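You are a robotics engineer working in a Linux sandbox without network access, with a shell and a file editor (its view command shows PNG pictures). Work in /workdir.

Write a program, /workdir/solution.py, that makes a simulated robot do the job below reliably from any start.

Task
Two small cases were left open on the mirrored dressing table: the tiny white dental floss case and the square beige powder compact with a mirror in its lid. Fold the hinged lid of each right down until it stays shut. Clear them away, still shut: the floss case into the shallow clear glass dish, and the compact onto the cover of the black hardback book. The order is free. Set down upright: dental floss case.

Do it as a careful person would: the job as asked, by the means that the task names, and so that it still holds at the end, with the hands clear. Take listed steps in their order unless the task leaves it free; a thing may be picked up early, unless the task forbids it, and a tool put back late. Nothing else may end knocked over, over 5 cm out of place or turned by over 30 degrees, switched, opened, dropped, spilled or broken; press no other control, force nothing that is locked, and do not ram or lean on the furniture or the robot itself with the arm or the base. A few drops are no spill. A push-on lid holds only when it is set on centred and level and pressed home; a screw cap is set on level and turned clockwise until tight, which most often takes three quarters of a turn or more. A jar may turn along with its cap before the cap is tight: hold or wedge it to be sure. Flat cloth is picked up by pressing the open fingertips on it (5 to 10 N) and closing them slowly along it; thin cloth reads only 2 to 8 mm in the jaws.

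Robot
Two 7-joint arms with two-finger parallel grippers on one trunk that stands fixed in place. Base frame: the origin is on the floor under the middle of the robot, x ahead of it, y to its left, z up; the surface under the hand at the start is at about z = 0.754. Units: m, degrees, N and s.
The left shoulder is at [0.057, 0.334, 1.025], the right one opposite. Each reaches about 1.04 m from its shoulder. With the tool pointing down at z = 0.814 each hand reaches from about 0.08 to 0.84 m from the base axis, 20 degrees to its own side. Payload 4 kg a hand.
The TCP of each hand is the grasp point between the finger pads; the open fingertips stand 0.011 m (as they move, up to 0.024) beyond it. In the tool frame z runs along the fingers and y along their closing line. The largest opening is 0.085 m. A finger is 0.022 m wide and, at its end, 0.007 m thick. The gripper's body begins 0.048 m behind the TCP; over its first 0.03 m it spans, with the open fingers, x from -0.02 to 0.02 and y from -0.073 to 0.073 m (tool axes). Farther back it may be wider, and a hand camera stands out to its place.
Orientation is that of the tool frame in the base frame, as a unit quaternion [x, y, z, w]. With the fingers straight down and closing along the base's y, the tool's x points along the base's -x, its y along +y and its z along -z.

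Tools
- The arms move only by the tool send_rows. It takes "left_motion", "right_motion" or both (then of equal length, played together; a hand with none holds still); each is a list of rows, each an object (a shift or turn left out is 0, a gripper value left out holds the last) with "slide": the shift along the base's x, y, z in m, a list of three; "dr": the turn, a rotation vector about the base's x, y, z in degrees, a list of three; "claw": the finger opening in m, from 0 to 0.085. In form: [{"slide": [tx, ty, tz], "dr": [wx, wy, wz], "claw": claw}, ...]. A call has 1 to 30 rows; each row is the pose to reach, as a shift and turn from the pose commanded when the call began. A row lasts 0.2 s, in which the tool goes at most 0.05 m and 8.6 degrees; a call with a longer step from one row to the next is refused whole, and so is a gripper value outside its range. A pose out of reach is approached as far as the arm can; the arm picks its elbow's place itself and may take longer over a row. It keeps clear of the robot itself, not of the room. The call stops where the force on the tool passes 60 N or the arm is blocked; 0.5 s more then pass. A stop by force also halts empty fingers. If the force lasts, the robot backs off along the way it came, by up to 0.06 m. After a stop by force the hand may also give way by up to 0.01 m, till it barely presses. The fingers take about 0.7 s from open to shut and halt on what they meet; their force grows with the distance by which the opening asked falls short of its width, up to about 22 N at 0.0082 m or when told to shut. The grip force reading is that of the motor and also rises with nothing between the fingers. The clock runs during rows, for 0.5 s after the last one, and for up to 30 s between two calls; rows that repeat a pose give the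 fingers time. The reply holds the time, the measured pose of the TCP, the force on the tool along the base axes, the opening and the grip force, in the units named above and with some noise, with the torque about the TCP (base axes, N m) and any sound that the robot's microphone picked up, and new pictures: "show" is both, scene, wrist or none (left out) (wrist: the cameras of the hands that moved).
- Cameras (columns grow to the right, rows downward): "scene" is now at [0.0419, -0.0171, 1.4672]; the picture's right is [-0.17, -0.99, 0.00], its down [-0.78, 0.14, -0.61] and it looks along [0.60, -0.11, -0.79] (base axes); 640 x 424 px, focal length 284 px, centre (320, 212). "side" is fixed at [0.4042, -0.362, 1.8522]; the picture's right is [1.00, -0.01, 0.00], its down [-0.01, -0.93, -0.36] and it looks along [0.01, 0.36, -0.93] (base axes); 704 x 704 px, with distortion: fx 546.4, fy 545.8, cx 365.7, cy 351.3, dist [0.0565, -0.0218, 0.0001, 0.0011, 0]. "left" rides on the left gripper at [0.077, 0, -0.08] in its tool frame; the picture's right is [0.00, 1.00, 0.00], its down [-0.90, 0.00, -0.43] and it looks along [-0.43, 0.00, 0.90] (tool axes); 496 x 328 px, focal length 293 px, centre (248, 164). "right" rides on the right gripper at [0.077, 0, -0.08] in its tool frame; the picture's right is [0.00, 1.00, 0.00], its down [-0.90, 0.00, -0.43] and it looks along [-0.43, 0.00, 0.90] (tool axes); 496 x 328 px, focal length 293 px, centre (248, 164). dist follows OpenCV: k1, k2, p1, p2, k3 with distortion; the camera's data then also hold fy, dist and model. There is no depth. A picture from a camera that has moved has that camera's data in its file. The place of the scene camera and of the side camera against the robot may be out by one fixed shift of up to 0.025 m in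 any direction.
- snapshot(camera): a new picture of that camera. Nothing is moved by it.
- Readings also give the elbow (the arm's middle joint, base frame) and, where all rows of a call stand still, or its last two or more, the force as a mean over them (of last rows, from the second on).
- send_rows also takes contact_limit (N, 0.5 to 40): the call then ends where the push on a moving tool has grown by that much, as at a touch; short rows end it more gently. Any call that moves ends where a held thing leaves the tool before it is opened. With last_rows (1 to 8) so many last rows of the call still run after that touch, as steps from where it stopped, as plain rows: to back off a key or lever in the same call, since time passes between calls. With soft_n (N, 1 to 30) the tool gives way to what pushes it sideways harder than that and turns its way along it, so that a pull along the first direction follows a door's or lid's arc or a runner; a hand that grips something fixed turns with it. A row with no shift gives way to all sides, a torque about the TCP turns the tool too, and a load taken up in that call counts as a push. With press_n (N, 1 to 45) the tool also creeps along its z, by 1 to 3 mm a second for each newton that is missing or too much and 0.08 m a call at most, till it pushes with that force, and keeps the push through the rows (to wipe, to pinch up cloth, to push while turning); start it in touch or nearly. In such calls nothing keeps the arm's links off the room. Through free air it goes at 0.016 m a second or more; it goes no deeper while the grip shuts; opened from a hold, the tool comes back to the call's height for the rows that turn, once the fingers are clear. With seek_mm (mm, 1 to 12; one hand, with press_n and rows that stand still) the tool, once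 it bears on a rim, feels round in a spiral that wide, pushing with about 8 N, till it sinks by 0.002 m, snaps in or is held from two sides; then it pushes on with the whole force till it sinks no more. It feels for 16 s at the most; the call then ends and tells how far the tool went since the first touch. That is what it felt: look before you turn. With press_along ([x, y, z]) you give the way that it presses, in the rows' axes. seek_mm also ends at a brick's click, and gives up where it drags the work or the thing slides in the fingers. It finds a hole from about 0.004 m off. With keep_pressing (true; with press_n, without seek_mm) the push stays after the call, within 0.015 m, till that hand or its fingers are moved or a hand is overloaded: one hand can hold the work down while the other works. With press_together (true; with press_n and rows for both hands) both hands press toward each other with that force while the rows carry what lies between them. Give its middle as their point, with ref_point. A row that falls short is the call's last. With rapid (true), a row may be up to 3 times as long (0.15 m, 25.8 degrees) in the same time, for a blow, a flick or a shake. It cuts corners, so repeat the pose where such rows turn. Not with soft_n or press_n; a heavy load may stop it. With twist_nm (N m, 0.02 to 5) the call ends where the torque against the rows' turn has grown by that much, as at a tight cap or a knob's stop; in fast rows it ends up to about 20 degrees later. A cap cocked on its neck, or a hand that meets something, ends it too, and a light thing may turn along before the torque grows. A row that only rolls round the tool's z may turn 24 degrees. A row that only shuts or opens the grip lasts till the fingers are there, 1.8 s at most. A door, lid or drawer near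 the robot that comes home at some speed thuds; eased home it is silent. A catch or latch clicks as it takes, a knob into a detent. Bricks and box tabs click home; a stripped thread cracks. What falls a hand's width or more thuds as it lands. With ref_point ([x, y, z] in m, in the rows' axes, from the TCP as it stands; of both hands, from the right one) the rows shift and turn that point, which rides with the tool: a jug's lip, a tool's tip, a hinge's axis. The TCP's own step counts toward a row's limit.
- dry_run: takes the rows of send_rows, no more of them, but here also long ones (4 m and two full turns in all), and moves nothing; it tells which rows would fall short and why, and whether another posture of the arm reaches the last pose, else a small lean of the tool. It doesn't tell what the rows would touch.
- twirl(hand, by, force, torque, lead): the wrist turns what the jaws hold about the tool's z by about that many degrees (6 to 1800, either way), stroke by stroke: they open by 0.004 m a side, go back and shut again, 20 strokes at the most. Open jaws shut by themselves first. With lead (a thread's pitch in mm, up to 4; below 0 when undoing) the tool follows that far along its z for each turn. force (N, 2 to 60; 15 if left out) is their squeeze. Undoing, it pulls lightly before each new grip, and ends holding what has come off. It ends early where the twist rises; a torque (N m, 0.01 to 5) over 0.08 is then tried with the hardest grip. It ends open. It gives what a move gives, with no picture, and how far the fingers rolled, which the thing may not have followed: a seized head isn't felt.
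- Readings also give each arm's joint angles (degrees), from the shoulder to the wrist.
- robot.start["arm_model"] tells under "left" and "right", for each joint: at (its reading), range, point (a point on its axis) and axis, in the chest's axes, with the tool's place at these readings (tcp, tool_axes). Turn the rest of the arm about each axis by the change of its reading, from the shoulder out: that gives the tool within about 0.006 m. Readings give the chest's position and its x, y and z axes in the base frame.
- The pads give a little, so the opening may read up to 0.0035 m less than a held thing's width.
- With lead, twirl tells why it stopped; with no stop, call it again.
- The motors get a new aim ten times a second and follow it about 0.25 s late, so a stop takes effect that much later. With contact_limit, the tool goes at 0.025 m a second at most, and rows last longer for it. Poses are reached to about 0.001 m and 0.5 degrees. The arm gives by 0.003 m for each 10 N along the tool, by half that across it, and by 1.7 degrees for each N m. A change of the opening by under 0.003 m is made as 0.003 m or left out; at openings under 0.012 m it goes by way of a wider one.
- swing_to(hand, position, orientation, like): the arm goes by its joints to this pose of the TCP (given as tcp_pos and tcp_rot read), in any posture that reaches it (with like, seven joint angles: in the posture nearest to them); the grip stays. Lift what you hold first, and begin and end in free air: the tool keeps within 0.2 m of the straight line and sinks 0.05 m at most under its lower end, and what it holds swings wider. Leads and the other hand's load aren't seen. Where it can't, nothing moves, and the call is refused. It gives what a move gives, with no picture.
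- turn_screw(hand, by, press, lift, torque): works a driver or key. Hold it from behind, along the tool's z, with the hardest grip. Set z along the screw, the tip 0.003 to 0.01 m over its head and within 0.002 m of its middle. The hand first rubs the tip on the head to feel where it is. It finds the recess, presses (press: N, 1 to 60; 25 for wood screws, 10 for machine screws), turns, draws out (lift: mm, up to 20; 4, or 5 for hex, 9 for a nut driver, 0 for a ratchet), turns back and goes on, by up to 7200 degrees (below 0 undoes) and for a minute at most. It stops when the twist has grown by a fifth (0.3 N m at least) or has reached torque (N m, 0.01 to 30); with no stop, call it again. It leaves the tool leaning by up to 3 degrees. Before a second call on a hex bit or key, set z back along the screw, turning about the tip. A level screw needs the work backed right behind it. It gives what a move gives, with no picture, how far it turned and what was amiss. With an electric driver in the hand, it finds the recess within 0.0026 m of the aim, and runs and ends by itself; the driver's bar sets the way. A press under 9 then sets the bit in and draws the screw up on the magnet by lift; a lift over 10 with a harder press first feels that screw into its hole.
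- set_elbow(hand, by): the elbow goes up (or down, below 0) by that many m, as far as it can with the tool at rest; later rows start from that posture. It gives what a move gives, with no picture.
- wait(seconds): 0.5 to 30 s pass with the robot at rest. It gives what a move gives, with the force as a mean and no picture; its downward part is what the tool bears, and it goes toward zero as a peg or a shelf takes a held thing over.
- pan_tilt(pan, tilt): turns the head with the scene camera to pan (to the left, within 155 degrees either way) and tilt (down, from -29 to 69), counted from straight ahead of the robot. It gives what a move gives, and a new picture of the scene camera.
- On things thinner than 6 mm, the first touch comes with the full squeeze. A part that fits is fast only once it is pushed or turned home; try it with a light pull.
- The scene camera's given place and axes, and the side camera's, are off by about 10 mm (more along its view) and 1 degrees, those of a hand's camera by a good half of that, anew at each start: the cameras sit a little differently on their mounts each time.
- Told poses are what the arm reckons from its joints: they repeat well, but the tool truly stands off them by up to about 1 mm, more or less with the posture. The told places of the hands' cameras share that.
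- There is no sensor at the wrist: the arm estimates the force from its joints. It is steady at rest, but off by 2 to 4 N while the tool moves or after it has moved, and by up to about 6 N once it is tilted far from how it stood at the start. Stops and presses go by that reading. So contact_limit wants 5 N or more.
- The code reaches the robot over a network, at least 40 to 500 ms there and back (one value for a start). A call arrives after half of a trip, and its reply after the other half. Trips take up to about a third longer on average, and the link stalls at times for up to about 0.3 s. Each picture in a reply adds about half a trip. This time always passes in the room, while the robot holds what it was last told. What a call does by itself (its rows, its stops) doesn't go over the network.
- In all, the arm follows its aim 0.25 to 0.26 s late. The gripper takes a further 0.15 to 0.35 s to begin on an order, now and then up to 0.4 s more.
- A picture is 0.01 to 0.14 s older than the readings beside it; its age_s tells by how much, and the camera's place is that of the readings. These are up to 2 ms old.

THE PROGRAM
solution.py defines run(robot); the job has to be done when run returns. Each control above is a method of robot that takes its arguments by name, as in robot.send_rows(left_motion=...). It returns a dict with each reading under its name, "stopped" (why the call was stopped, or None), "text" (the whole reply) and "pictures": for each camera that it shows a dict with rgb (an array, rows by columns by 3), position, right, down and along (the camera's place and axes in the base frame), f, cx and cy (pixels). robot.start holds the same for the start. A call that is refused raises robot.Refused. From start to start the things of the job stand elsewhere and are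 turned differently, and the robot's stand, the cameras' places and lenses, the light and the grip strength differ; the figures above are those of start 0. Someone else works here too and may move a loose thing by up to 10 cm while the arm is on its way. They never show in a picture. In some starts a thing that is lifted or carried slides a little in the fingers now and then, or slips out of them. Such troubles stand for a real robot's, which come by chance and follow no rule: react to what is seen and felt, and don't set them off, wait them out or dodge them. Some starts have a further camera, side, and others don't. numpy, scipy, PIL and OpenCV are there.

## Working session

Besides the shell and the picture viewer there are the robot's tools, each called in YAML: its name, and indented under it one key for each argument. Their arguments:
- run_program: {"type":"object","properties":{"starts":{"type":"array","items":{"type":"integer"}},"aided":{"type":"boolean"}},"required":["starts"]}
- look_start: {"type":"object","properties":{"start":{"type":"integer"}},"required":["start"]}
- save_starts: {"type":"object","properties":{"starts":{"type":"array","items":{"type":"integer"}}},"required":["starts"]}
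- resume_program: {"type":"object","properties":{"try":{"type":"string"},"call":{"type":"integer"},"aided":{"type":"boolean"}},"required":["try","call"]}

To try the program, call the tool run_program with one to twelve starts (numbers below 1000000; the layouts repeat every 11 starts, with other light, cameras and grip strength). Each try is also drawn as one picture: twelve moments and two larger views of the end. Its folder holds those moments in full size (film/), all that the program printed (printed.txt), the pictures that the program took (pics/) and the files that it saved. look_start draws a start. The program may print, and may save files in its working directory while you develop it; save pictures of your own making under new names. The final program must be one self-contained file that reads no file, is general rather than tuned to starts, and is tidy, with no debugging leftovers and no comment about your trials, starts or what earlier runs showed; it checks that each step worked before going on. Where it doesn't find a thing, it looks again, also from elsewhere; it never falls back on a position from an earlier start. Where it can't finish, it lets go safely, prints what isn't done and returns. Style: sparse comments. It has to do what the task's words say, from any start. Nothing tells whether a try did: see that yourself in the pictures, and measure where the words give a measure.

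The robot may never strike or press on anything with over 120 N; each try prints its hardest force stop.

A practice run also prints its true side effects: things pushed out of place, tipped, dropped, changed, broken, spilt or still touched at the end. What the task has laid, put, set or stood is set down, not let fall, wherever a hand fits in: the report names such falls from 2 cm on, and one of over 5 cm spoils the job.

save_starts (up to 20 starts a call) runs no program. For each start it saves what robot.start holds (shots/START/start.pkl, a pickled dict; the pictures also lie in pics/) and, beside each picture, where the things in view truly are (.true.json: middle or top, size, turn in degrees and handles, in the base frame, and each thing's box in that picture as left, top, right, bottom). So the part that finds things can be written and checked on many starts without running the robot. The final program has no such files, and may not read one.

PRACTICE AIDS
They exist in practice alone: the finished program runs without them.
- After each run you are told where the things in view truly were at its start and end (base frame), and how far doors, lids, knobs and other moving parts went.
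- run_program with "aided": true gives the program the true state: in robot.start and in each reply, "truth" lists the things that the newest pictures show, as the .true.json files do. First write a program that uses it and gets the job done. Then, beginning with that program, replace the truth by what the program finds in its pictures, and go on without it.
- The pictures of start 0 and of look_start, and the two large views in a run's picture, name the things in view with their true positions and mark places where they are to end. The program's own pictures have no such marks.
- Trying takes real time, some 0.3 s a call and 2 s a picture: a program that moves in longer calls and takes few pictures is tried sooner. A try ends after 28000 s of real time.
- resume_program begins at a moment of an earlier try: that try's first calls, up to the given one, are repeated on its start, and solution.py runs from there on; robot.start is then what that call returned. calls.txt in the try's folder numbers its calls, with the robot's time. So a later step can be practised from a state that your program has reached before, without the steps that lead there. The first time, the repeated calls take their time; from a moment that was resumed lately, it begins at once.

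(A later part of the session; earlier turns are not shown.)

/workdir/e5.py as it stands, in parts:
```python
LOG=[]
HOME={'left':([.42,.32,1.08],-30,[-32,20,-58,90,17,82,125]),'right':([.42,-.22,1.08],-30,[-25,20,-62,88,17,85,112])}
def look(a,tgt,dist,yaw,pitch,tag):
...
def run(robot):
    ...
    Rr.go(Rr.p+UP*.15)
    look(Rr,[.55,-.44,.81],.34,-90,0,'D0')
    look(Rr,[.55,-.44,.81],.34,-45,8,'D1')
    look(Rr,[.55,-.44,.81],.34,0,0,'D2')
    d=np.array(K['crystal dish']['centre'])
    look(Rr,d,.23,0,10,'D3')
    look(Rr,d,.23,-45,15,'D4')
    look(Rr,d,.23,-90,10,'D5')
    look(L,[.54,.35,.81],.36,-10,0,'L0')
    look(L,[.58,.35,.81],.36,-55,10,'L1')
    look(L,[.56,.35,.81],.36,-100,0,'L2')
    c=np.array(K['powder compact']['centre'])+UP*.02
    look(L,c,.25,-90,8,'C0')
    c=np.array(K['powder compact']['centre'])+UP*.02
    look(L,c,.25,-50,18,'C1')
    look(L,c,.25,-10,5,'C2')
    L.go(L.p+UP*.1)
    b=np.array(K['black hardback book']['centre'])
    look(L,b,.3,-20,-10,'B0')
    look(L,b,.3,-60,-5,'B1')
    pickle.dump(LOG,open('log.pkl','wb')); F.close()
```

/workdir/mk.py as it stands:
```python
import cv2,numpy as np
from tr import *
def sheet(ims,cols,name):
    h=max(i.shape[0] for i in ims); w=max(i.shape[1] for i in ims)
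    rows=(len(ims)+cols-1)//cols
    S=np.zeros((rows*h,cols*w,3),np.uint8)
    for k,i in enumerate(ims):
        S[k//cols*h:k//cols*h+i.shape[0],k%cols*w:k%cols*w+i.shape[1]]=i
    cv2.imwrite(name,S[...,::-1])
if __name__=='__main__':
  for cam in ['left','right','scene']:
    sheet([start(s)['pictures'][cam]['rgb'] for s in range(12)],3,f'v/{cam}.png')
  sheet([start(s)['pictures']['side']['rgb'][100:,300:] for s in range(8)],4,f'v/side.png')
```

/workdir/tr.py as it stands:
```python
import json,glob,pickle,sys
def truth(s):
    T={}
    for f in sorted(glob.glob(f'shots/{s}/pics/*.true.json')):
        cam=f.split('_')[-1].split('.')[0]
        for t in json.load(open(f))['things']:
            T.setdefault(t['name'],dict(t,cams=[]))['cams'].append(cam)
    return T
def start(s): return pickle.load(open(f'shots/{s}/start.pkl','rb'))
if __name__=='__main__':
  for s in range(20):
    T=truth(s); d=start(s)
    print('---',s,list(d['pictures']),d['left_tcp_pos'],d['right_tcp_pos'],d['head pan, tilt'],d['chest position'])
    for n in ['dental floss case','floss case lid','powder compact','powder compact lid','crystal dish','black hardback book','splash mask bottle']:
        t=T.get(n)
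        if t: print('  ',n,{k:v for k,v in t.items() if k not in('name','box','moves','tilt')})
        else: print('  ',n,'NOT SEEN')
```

```bash
cd /workdir; paste runs/007_start3/log.txt runs/007_start11/log.txt | column -t -s $'\t'; cat runs/007_start11/calls.txt | head -8
```

```text
1 0.8 s send_rows
2 17.9 s swing_to
3 18.8 s send_rows
4 21.1 s swing_to
5 22.8 s send_rows
6 25.0 s send_rows
7 27.6 s send_rows
8 29.3 s send_rowsbash: column: command not found
```

```bash
cd /workdir; paste runs/007_start3/log.txt runs/007_start11/log.txt
```

```text
left [124, -47, 68, 92, 44, 104, 130] [-49, 48, -110, 91, 46, 104, 154] 9.9 None	left [49, 14, 61, 86, -12, 87, -168] [-49, 48, -110, 91, 46, 104, 154] 17.9 None
right [-1, 26, 43, 75, -17, 86, -138] [-29, 18, -62, 89, 16, 83, 116] 24.9 None	right [2, 23, -40, 83, 14, 80, 138] [-30, 18, -62, 89, 16, 83, 117] 21.1 None
S0 [-5, 35, -61, 83, 31, 80, 124]	S0 [-5, 35, -61, 82, 31, 81, 124]
S1 [-17, 39, -52, 71, 19, 88, 109]	S1 [-17, 39, -52, 70, 18, 88, 109]
S2 [6, 36, -34, 68, 19, 82, 48]	S2 [5, 36, -34, 68, 19, 81, 48]
F0 [6, 46, -34, 78, 21, 59, 45]	F0 [-8, 35, -37, 100, 18, 48, 50]
F1 [-3, 63, -50, 58, 23, 80, 101]	F1 [-19, 55, -54, 82, 22, 70, 103]
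F2 [6, 60, -54, 60, 39, 84, 130]	F2 [-11, 51, -59, 86, 38, 74, 127]
F3 [9, 52, -37, 74, 32, 65, 66]	F3 [-12, 52, -61, 96, 50, 64, 135]
D0 [-27, 31, -39, 74, 19, 82, 80]	D0 [-29, 32, -43, 73, 21, 83, 78]
D1 [-39, 36, -50, 70, 21, 90, 128]	D1 [-41, 38, -56, 69, 24, 92, 125]
D2 [-55, 32, -66, 85, 29, 82, 168]	D2 [-56, 35, -72, 85, 33, 84, 164]
D3 [-14, 61, -50, 38, 40, 102, 166]	D3 [-35, 53, -59, 66, 41, 92, 163]
D4 [-17, 63, -46, 31, 29, 103, 128]	D4 [-36, 53, -51, 59, 28, 92, 129]
D5 [-23, 52, -42, 56, 22, 80, 80]	D5 [-40, 43, -45, 76, 19, 73, 88]
L0 [-51, 50, -102, 88, 49, 100, 145]	L0 [-51, 50, -102, 88, 50, 100, 145]
L1 [-36, 59, -104, 70, 63, 117, 176]	L1 [-36, 59, -104, 71, 64, 117, 175]
L2 [-36, 59, -103, 71, 63, 117, 176]	L2 [-36, 59, -104, 72, 64, 117, 176]
C0 [-36, 59, -103, 71, 63, 117, 176]	C0 [-36, 60, -105, 73, 64, 118, 175]
C1 [-37, 60, -104, 72, 64, 117, 175]	C1 [-32, 60, -93, 87, 58, 112, 172]
C2 [-54, 59, -94, 86, 58, 100, 155]	C2 [-50, 55, -96, 98, 51, 94, 139]
B0 [-36, 67, -114, 51, 86, 117, 175]	B0 [-33, 58, -94, 57, 66, 100, 171]
B1 [-36, 67, -114, 51, 86, 117, 176]	B1 [-27, 71, -122, 54, 94, 118, 175]
```

```bash
cd /workdir; sed -i "s/'left':(\[.42,.32,1.08\],-30,\[-32,20,-58,90,17,82,125\])/'left':([.42,.32,1.08],30,[-30,18,-50,88,15,83,130])/; s/.36,-10,0,'L0'/.36,0,0,'L0'/; s/.36,-55,10,'L1'/.36,45,10,'L1'/; s/.36,-100,0,'L2'/.36,95,0,'L2'/; s/.25,-90,8,'C0'/.25,90,8,'C0'/; s/.25,-50,18,'C1'/.25,45,18,'C1'/; s/.25,-10,5,'C2'/.25,0,5,'C2'/; s/.3,-20,-10,'B0'/.3,10,-10,'B0'/; s/.3,-60,-5,'B1'/.3,45,-10,'B1'/" e5.py; cat base.py e5.py > solution.py
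```

```text
(no output)
```

run_program:
  starts: [0,1,2,3]
  aided: true

```text
start 0: the program ran to its end; ended at 67 s after 27 calls; force stops 0; side effects: none; picture: runs/008_start0/film.png
truly, at the start (base frame, m): floss case lid middle [0.475, -0.16, 0.781], turned to 100.7 degrees (shut 0.0, open 115.0); powder compact lid middle [0.495, 0.336, 0.845], turned to 100.0 degrees (shut 0.0, open 125.0); dental floss case middle [0.491, -0.154, 0.767], turned 109.0 degrees; crystal dish middle [0.57, -0.428, 0.816], turned 104.0 degrees; powder compact middle [0.456, 0.354, 0.805], turned 155.0 degrees; black hardback book middle [0.736, 0.339, 0.878], turned 180.0 degrees; bottle cap middle [0.585, 0.28, 0.932], turned -150.0 degrees; splash mask bottle middle [0.585, 0.28, 0.867], turned -150.0 degrees; jar lid middle [0.616, 0.318, 0.829], turned -90.0 degrees; small glass jar middle [0.616, 0.318, 0.816], turned -90.0 degrees; torn-off sachet strip middle [0.557, -0.114, 0.754], its own corners [[0.604, -0.094, 0.754], [0.499, -0.112, 0.754], [0.497, -0.135, 0.754], [0.62, -0.113, 0.754]], 100% lying open; torn mask sachet middle [0.52, 0.005, 0.758], its own corners [[0.59, -0.06, 0.757], [0.594, 0.065, 0.757], [0.453, 0.069, 0.76], [0.447, -0.055, 0.759]], 100% lying open; used backing paper middle [0.544, 0.001, 0.763], its own corners [[0.481, 0.043, 0.764], [0.495, 0.045, 0.764], [0.533, -0.051, 0.765], [0.518, -0.053, 0.761]], 58% lying open; book cover middle [0.738, 0.339, 0.886], turned to -0.0 degrees (shut 0.0, open 175.0); flower stopper middle [0.691, 0.016, 0.851], turned -128.0 degrees; jar lid middle [0.565, 0.54, 0.839], turned -90.0 degrees
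truly, at the end (base frame, m): floss case lid middle [0.475, -0.16, 0.781], turned to 100.7 degrees (shut 0.0, open 115.0); powder compact lid middle [0.495, 0.336, 0.845], turned to 100.0 degrees (shut 0.0, open 125.0); dental floss case middle [0.491, -0.154, 0.767], turned 109.0 degrees; crystal dish middle [0.57, -0.428, 0.816], turned 104.0 degrees; powder compact middle [0.456, 0.354, 0.805], turned 155.0 degrees; black hardback book middle [0.736, 0.339, 0.878], turned 180.0 degrees; bottle cap middle [0.585, 0.28, 0.932], turned -150.0 degrees; small picture frame middle [0.633, -0.573, 0.856], turned -121.0 degrees; certificate frame middle [0.749, -0.497, 0.903], turned -96.0 degrees; book cover middle [0.738, 0.339, 0.886], turned to -0.0 degrees (shut 0.0, open 175.0); splash mask bottle middle [0.585, 0.28, 0.867], turned -150.0 degrees; green hardback book middle [0.736, 0.353, 0.852], turned -180.0 degrees; jar lid middle [0.616, 0.318, 0.829], turned -90.0 degrees; small porcelain jug middle [0.73, -0.338, 0.795], turned -172.0 degrees; gold bead bracelet middle [0.709, 0.173, 0.839], turned -140.0 degrees; purple stone middle [0.742, 0.117, 0.888], turned -156.0 degrees
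truly, parts that move: floss case lid turns from 0 (shut) to 115 (open) degrees: 100.7 at the start, 100.7 to 100.7 on the way, 100.7 at the end; powder compact lid turns from 0 (shut) to 125 (open) degrees: 100 at the start, 100 to 100 on the way, 100 at the end; book cover turns from 0 (shut) to 175 (open) degrees: -0 at the start, -0 to -0 on the way, -0 at the end; dressing table wide drawer slides from 0 (shut) to 257 (open) mm: 0 at the start, 0 to 0 on the way, 0 at the end; dressing table top right drawer slides from 0 (shut) to 273 (open) mm: 0 at the start, 0 to 0 on the way, 0 at the end

start 1: the program ran to its end; ended at 51 s after 27 calls; force stops 0; side effects: none; picture: runs/008_start1/film.png
truly, at the start (base frame, m): floss case lid middle [0.534, -0.187, 0.781], turned to 100.7 degrees (shut 0.0, open 115.0); powder compact lid middle [0.593, 0.368, 0.845], turned to 100.0 degrees (shut 0.0, open 125.0); dental floss case middle [0.534, -0.17, 0.767], turned -178.0 degrees; crystal dish middle [0.509, -0.394, 0.816], turned 160.0 degrees; powder compact middle [0.55, 0.37, 0.805], turned 177.0 degrees; black hardback book middle [0.787, 0.389, 0.878], turned 180.0 degrees; bottle cap middle [0.636, 0.33, 0.932], turned -150.0 degrees; splash mask bottle middle [0.636, 0.33, 0.867], turned -150.0 degrees; jar lid middle [0.666, 0.368, 0.829], turned -90.0 degrees; jar lid middle [0.649, 0.16, 0.774], turned -90.0 degrees; black jar middle [0.649, 0.16, 0.766], turned -90.0 degrees; gold bead bracelet middle [0.759, 0.223, 0.839], turned -140.0 degrees; gold beaded ring middle [0.74, 0.162, 0.837], turned 180.0 degrees; book cover middle [0.788, 0.389, 0.886], turned to -0.0 degrees (shut 0.0, open 175.0); jar lid middle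 [0.615, 0.59, 0.839], turned -90.0 degrees; torn-off sachet strip middle [0.607, -0.064, 0.754], its own corners [[0.654, -0.044, 0.754], [0.549, -0.062, 0.754], [0.547, -0.085, 0.754], [0.67, -0.063, 0.754]], 100% lying open
truly, at the end (base frame, m): floss case lid middle [0.534, -0.187, 0.781], turned to 100.7 degrees (shut 0.0, open 115.0); powder compact lid middle [0.593, 0.368, 0.845], turned to 100.0 degrees (shut 0.0, open 125.0); dental floss case middle [0.534, -0.17, 0.767], turned -178.0 degrees; crystal dish middle [0.509, -0.394, 0.816], turned 160.0 degrees; powder compact middle [0.55, 0.37, 0.805], turned 177.0 degrees; black hardback book middle [0.787, 0.389, 0.878], turned 180.0 degrees; bottle cap middle [0.636, 0.33, 0.932], turned -150.0 degrees; book cover middle [0.788, 0.389, 0.886], turned to -0.0 degrees (shut 0.0, open 175.0); splash mask bottle middle [0.636, 0.33, 0.867], turned -150.0 degrees; small picture frame middle [0.683, -0.523, 0.856], turned -121.0 degrees; green hardback book middle [0.786, 0.403, 0.852], turned -180.0 degrees; jar lid middle [0.666, 0.368, 0.829], turned -90.0 degrees; gold bead bracelet middle [0.759, 0.223, 0.839], turned -140.0 degrees; purple stone middle [0.792, 0.167, 0.888], turned -156.0 degrees; beige paperback book middle [0.787, 0.404, 0.825], turned 179.0 degrees; small glass jar middle [0.666, 0.368, 0.816], turned -90.0 degrees
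truly, parts that move: floss case lid turns from 0 (shut) to 115 (open) degrees: 100.7 at the start, 100.7 to 100.7 on the way, 100.7 at the end; powder compact lid turns from 0 (shut) to 125 (open) degrees: 100 at the start, 100 to 100 on the way, 100 at the end; book cover turns from 0 (shut) to 175 (open) degrees: -0 at the start, -0 to -0 on the way, -0 at the end; dressing table wide drawer slides from 0 (shut) to 257 (open) mm: 0 at the start, 0 to 0 on the way, 0 at the end; dressing table top right drawer slides from 0 (shut) to 273 (open) mm: 0 at the start, 0 to 0 on the way, 0 at the end

start 2: the program ran to its end; ended at 52 s after 27 calls; force stops 0; side effects: none; picture: runs/008_start2/film.png
truly, at the start (base frame, m): floss case lid middle [0.511, -0.038, 0.781], turned to 100.7 degrees (shut 0.0, open 115.0); powder compact lid middle [0.536, 0.385, 0.845], turned to 100.0 degrees (shut 0.0, open 125.0); dental floss case middle [0.511, -0.055, 0.767], turned -1.0 degrees; crystal dish middle [0.577, -0.376, 0.816], turned -41.0 degrees; powder compact middle [0.509, 0.352, 0.805], turned -129.0 degrees; black hardback book middle [0.787, 0.389, 0.878], turned 180.0 degrees; bottle cap middle [0.636, 0.33, 0.932], turned -150.0 degrees; splash mask bottle middle [0.636, 0.33, 0.867], turned -150.0 degrees; jar lid middle [0.666, 0.368, 0.829], turned -90.0 degrees; small glass jar middle [0.666, 0.368, 0.816], turned -90.0 degrees; book cover middle [0.788, 0.389, 0.886], turned to -0.0 degrees (shut 0.0, open 175.0); jar lid middle [0.615, 0.59, 0.839], turned -90.0 degrees; green hardback book middle [0.786, 0.403, 0.852], turned -180.0 degrees; gold bead bracelet middle [0.759, 0.223, 0.839], turned -140.0 degrees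; clay mask jar middle [0.615, 0.59, 0.821], turned -90.0 degrees; jar lid middle [0.649, 0.16, 0.774], turned -90.0 degrees
truly, at the end (base frame, m): floss case lid middle [0.511, -0.038, 0.781], turned to 100.7 degrees (shut 0.0, open 115.0); powder compact lid middle [0.536, 0.385, 0.845], turned to 100.0 degrees (shut 0.0, open 125.0); dental floss case middle [0.511, -0.055, 0.767], turned -1.0 degrees; crystal dish middle [0.577, -0.376, 0.816], turned -41.0 degrees; powder compact middle [0.509, 0.352, 0.805], turned -129.0 degrees; black hardback book middle [0.787, 0.389, 0.878], turned 180.0 degrees; bottle cap middle [0.636, 0.33, 0.932], turned -150.0 degrees; small picture frame middle [0.683, -0.523, 0.856], turned -121.0 degrees; book cover middle [0.788, 0.389, 0.886], turned to -0.0 degrees (shut 0.0, open 175.0); splash mask bottle middle [0.636, 0.33, 0.867], turned -150.0 degrees; certificate frame middle [0.799, -0.447, 0.903], turned -96.0 degrees; green hardback book middle [0.786, 0.403, 0.852], turned -180.0 degrees; jar lid middle [0.666, 0.368, 0.829], turned -90.0 degrees; gold bead bracelet middle [0.759, 0.223, 0.839], turned -140.0 degrees; purple stone middle [0.792, 0.167, 0.888], turned -156.0 degrees; beige paperback book middle [0.787, 0.404, 0.825], turned 179.0 degrees
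truly, parts that move: floss case lid turns from 0 (shut) to 115 (open) degrees: 100.7 at the start, 100.7 to 100.7 on the way, 100.7 at the end; powder compact lid turns from 0 (shut) to 125 (open) degrees: 100 at the start, 100 to 100 on the way, 100 at the end; book cover turns from 0 (shut) to 175 (open) degrees: -0 at the start, -0 to -0 on the way, -0 at the end; dressing table wide drawer slides from 0 (shut) to 257 (open) mm: 0 at the start, 0 to 0 on the way, 0 at the end; dressing table top right drawer slides from 0 (shut) to 273 (open) mm: 0 at the start, 0 to 0 on the way, 0 at the end

start 3: the program ran to its end; ended at 82 s after 27 calls; force stops 0; side effects: none; picture: runs/008_start3/film.png
truly, at the start (base frame, m): floss case lid middle [0.559, -0.046, 0.781], turned to 100.7 degrees (shut 0.0, open 115.0); powder compact lid middle [0.536, 0.415, 0.845], turned to 100.0 degrees (shut 0.0, open 125.0); dental floss case middle [0.566, -0.061, 0.767], turned 25.0 degrees; crystal dish middle [0.663, -0.348, 0.816], turned -5.0 degrees; powder compact middle [0.508, 0.448, 0.805], turned 131.0 degrees; black hardback book middle [0.787, 0.439, 0.878], turned 180.0 degrees; bottle cap middle [0.636, 0.38, 0.932], turned -150.0 degrees; small picture frame middle [0.683, -0.473, 0.856], turned -121.0 degrees; splash mask bottle middle [0.636, 0.38, 0.867], turned -150.0 degrees; jar lid middle [0.666, 0.418, 0.829], turned -90.0 degrees; certificate frame middle [0.799, -0.397, 0.903], turned -96.0 degrees; small glass jar middle [0.666, 0.418, 0.816], turned -90.0 degrees; jar lid middle [0.649, 0.21, 0.774], turned -90.0 degrees; black jar middle [0.649, 0.21, 0.766], turned -90.0 degrees; gold bead bracelet middle [0.759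, 0.273, 0.839], turned -140.0 degrees; gold beaded ring middle [0.74, 0.212, 0.837], turned 180.0 degrees
truly, at the end (base frame, m): floss case lid middle [0.559, -0.046, 0.781], turned to 100.7 degrees (shut 0.0, open 115.0); powder compact lid middle [0.536, 0.415, 0.845], turned to 100.0 degrees (shut 0.0, open 125.0); dental floss case middle [0.566, -0.061, 0.767], turned 25.0 degrees; crystal dish middle [0.663, -0.348, 0.816], turned -5.0 degrees; powder compact middle [0.508, 0.448, 0.805], turned 131.0 degrees; black hardback book middle [0.787, 0.439, 0.878], turned 180.0 degrees; certificate frame middle [0.799, -0.397, 0.903], turned -96.0 degrees; small picture frame middle [0.683, -0.473, 0.856], turned -121.0 degrees; bottle cap middle [0.636, 0.38, 0.932], turned -150.0 degrees; book cover middle [0.788, 0.439, 0.886], turned to -0.0 degrees (shut 0.0, open 175.0); splash mask bottle middle [0.636, 0.38, 0.867], turned -150.0 degrees; green hardback book middle [0.786, 0.453, 0.852], turned -180.0 degrees; small porcelain jug middle [0.78, -0.238, 0.795], turned -172.0 degrees; jar lid middle [0.666, 0.418, 0.829], turned -90.0 degrees; gold bead bracelet middle [0.759, 0.273, 0.839], turned -140.0 degrees; purple stone middle [0.792, 0.217, 0.888], turned -156.0 degrees
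truly, parts that move: floss case lid turns from 0 (shut) to 115 (open) degrees: 100.7 at the start, 100.7 to 100.7 on the way, 100.7 at the end; powder compact lid turns from 0 (shut) to 125 (open) degrees: 100 at the start, 100 to 100 on the way, 100 at the end; dressing table wide drawer slides from 0 (shut) to 257 (open) mm: 0 at the start, 0 to 0 on the way, 0 at the end; dressing table top right drawer slides from 0 (shut) to 273 (open) mm: 0 at the start, 0 to 0 on the way, 0 at the end; book cover turns from 0 (shut) to 175 (open) degrees: -0 at the start, -0 to -0 on the way, -0 at the end
```

```bash
cd /workdir; paste runs/008_start0/log.txt runs/008_start3/log.txt | tail -8; cat > ds.py <<'E'
import pickle,glob,numpy as np,cv2
from mk import sheet
def load(d): return {e['tag']:e for e in pickle.load(open(d+'/log.pkl','rb'))}
def tt(e,n):
    for t in e['truth']:
        if t['name']==n: return t
def proj(p,X):
    d=np.asarray(X,float)-p['position']; z=d@p['along']
    return np.stack([p['cx']+p['f']*(d@p['right'])/z,p['cy']+p['f']*(d@p['down'])/z],-1)
def rect(p,c,half,res,z):
    g=np.arange(-half,half,res); Y,X=np.meshgrid(c[1]-g,c[0]-g)
    uv=proj(p,np.stack([X,Y,np.full_like(X,z)],-1)).astype(np.float32)
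    return cv2.remap(p['rgb'],uv[...,0],uv[...,1],cv2.INTER_CUBIC)
E
python3 -c "
from ds import *
ims=[]
for d in sorted(glob.glob('runs/008*'))+['runs/007_start11']:
    D=load(d)
    for k in ['S0','S1','S2','F0','F1','F2','F3']:
        ims.append(rect(D[k]['pic'],tt(D[k],'dental floss case')['centre'],.055,.0005,.785))
sheet(ims,7,'v/a.png')
ims=[]
for d in sorted(glob.glob('runs/008*'))+['runs/007_start11']:
    D=load(d)
    for k in ['D0','D1','D2','D3','D4','D5']:
        ims.append(rect(D[k]['pic'],tt(D[k],'crystal dish')['centre'],.08,.00065,.83))
sheet(ims,6,'v/b.png')
"
```

```text
L0 [-41, 21, -54, 88, 17, 80, 166]	L0 [-41, 21, -54, 88, 17, 80, 166]
L1 [-22, 37, -39, 60, 14, 96, 124]	L1 [-22, 37, -39, 60, 14, 96, 124]
L2 [-8, 30, -26, 68, 13, 85, 69]	L2 [-8, 30, -26, 68, 12, 85, 69]
C0 [-31, 20, -30, 101, 2, 62, 92]	C0 [-37, 29, -28, 87, 5, 69, 100]
C1 [-36, 34, -39, 85, 8, 81, 133]	C1 [-38, 44, -37, 67, 13, 91, 140]
C2 [-39, 26, -51, 99, 20, 71, 163]	C2 [-45, 35, -51, 86, 27, 78, 171]
B0 [-18, 39, -43, 59, 30, 82, 152]	B0 [-22, 49, -47, 41, 36, 90, 164]
B1 [-3, 43, -32, 46, 30, 90, 116]	B1 [-9, 53, -36, 27, 37, 98, 129]
```

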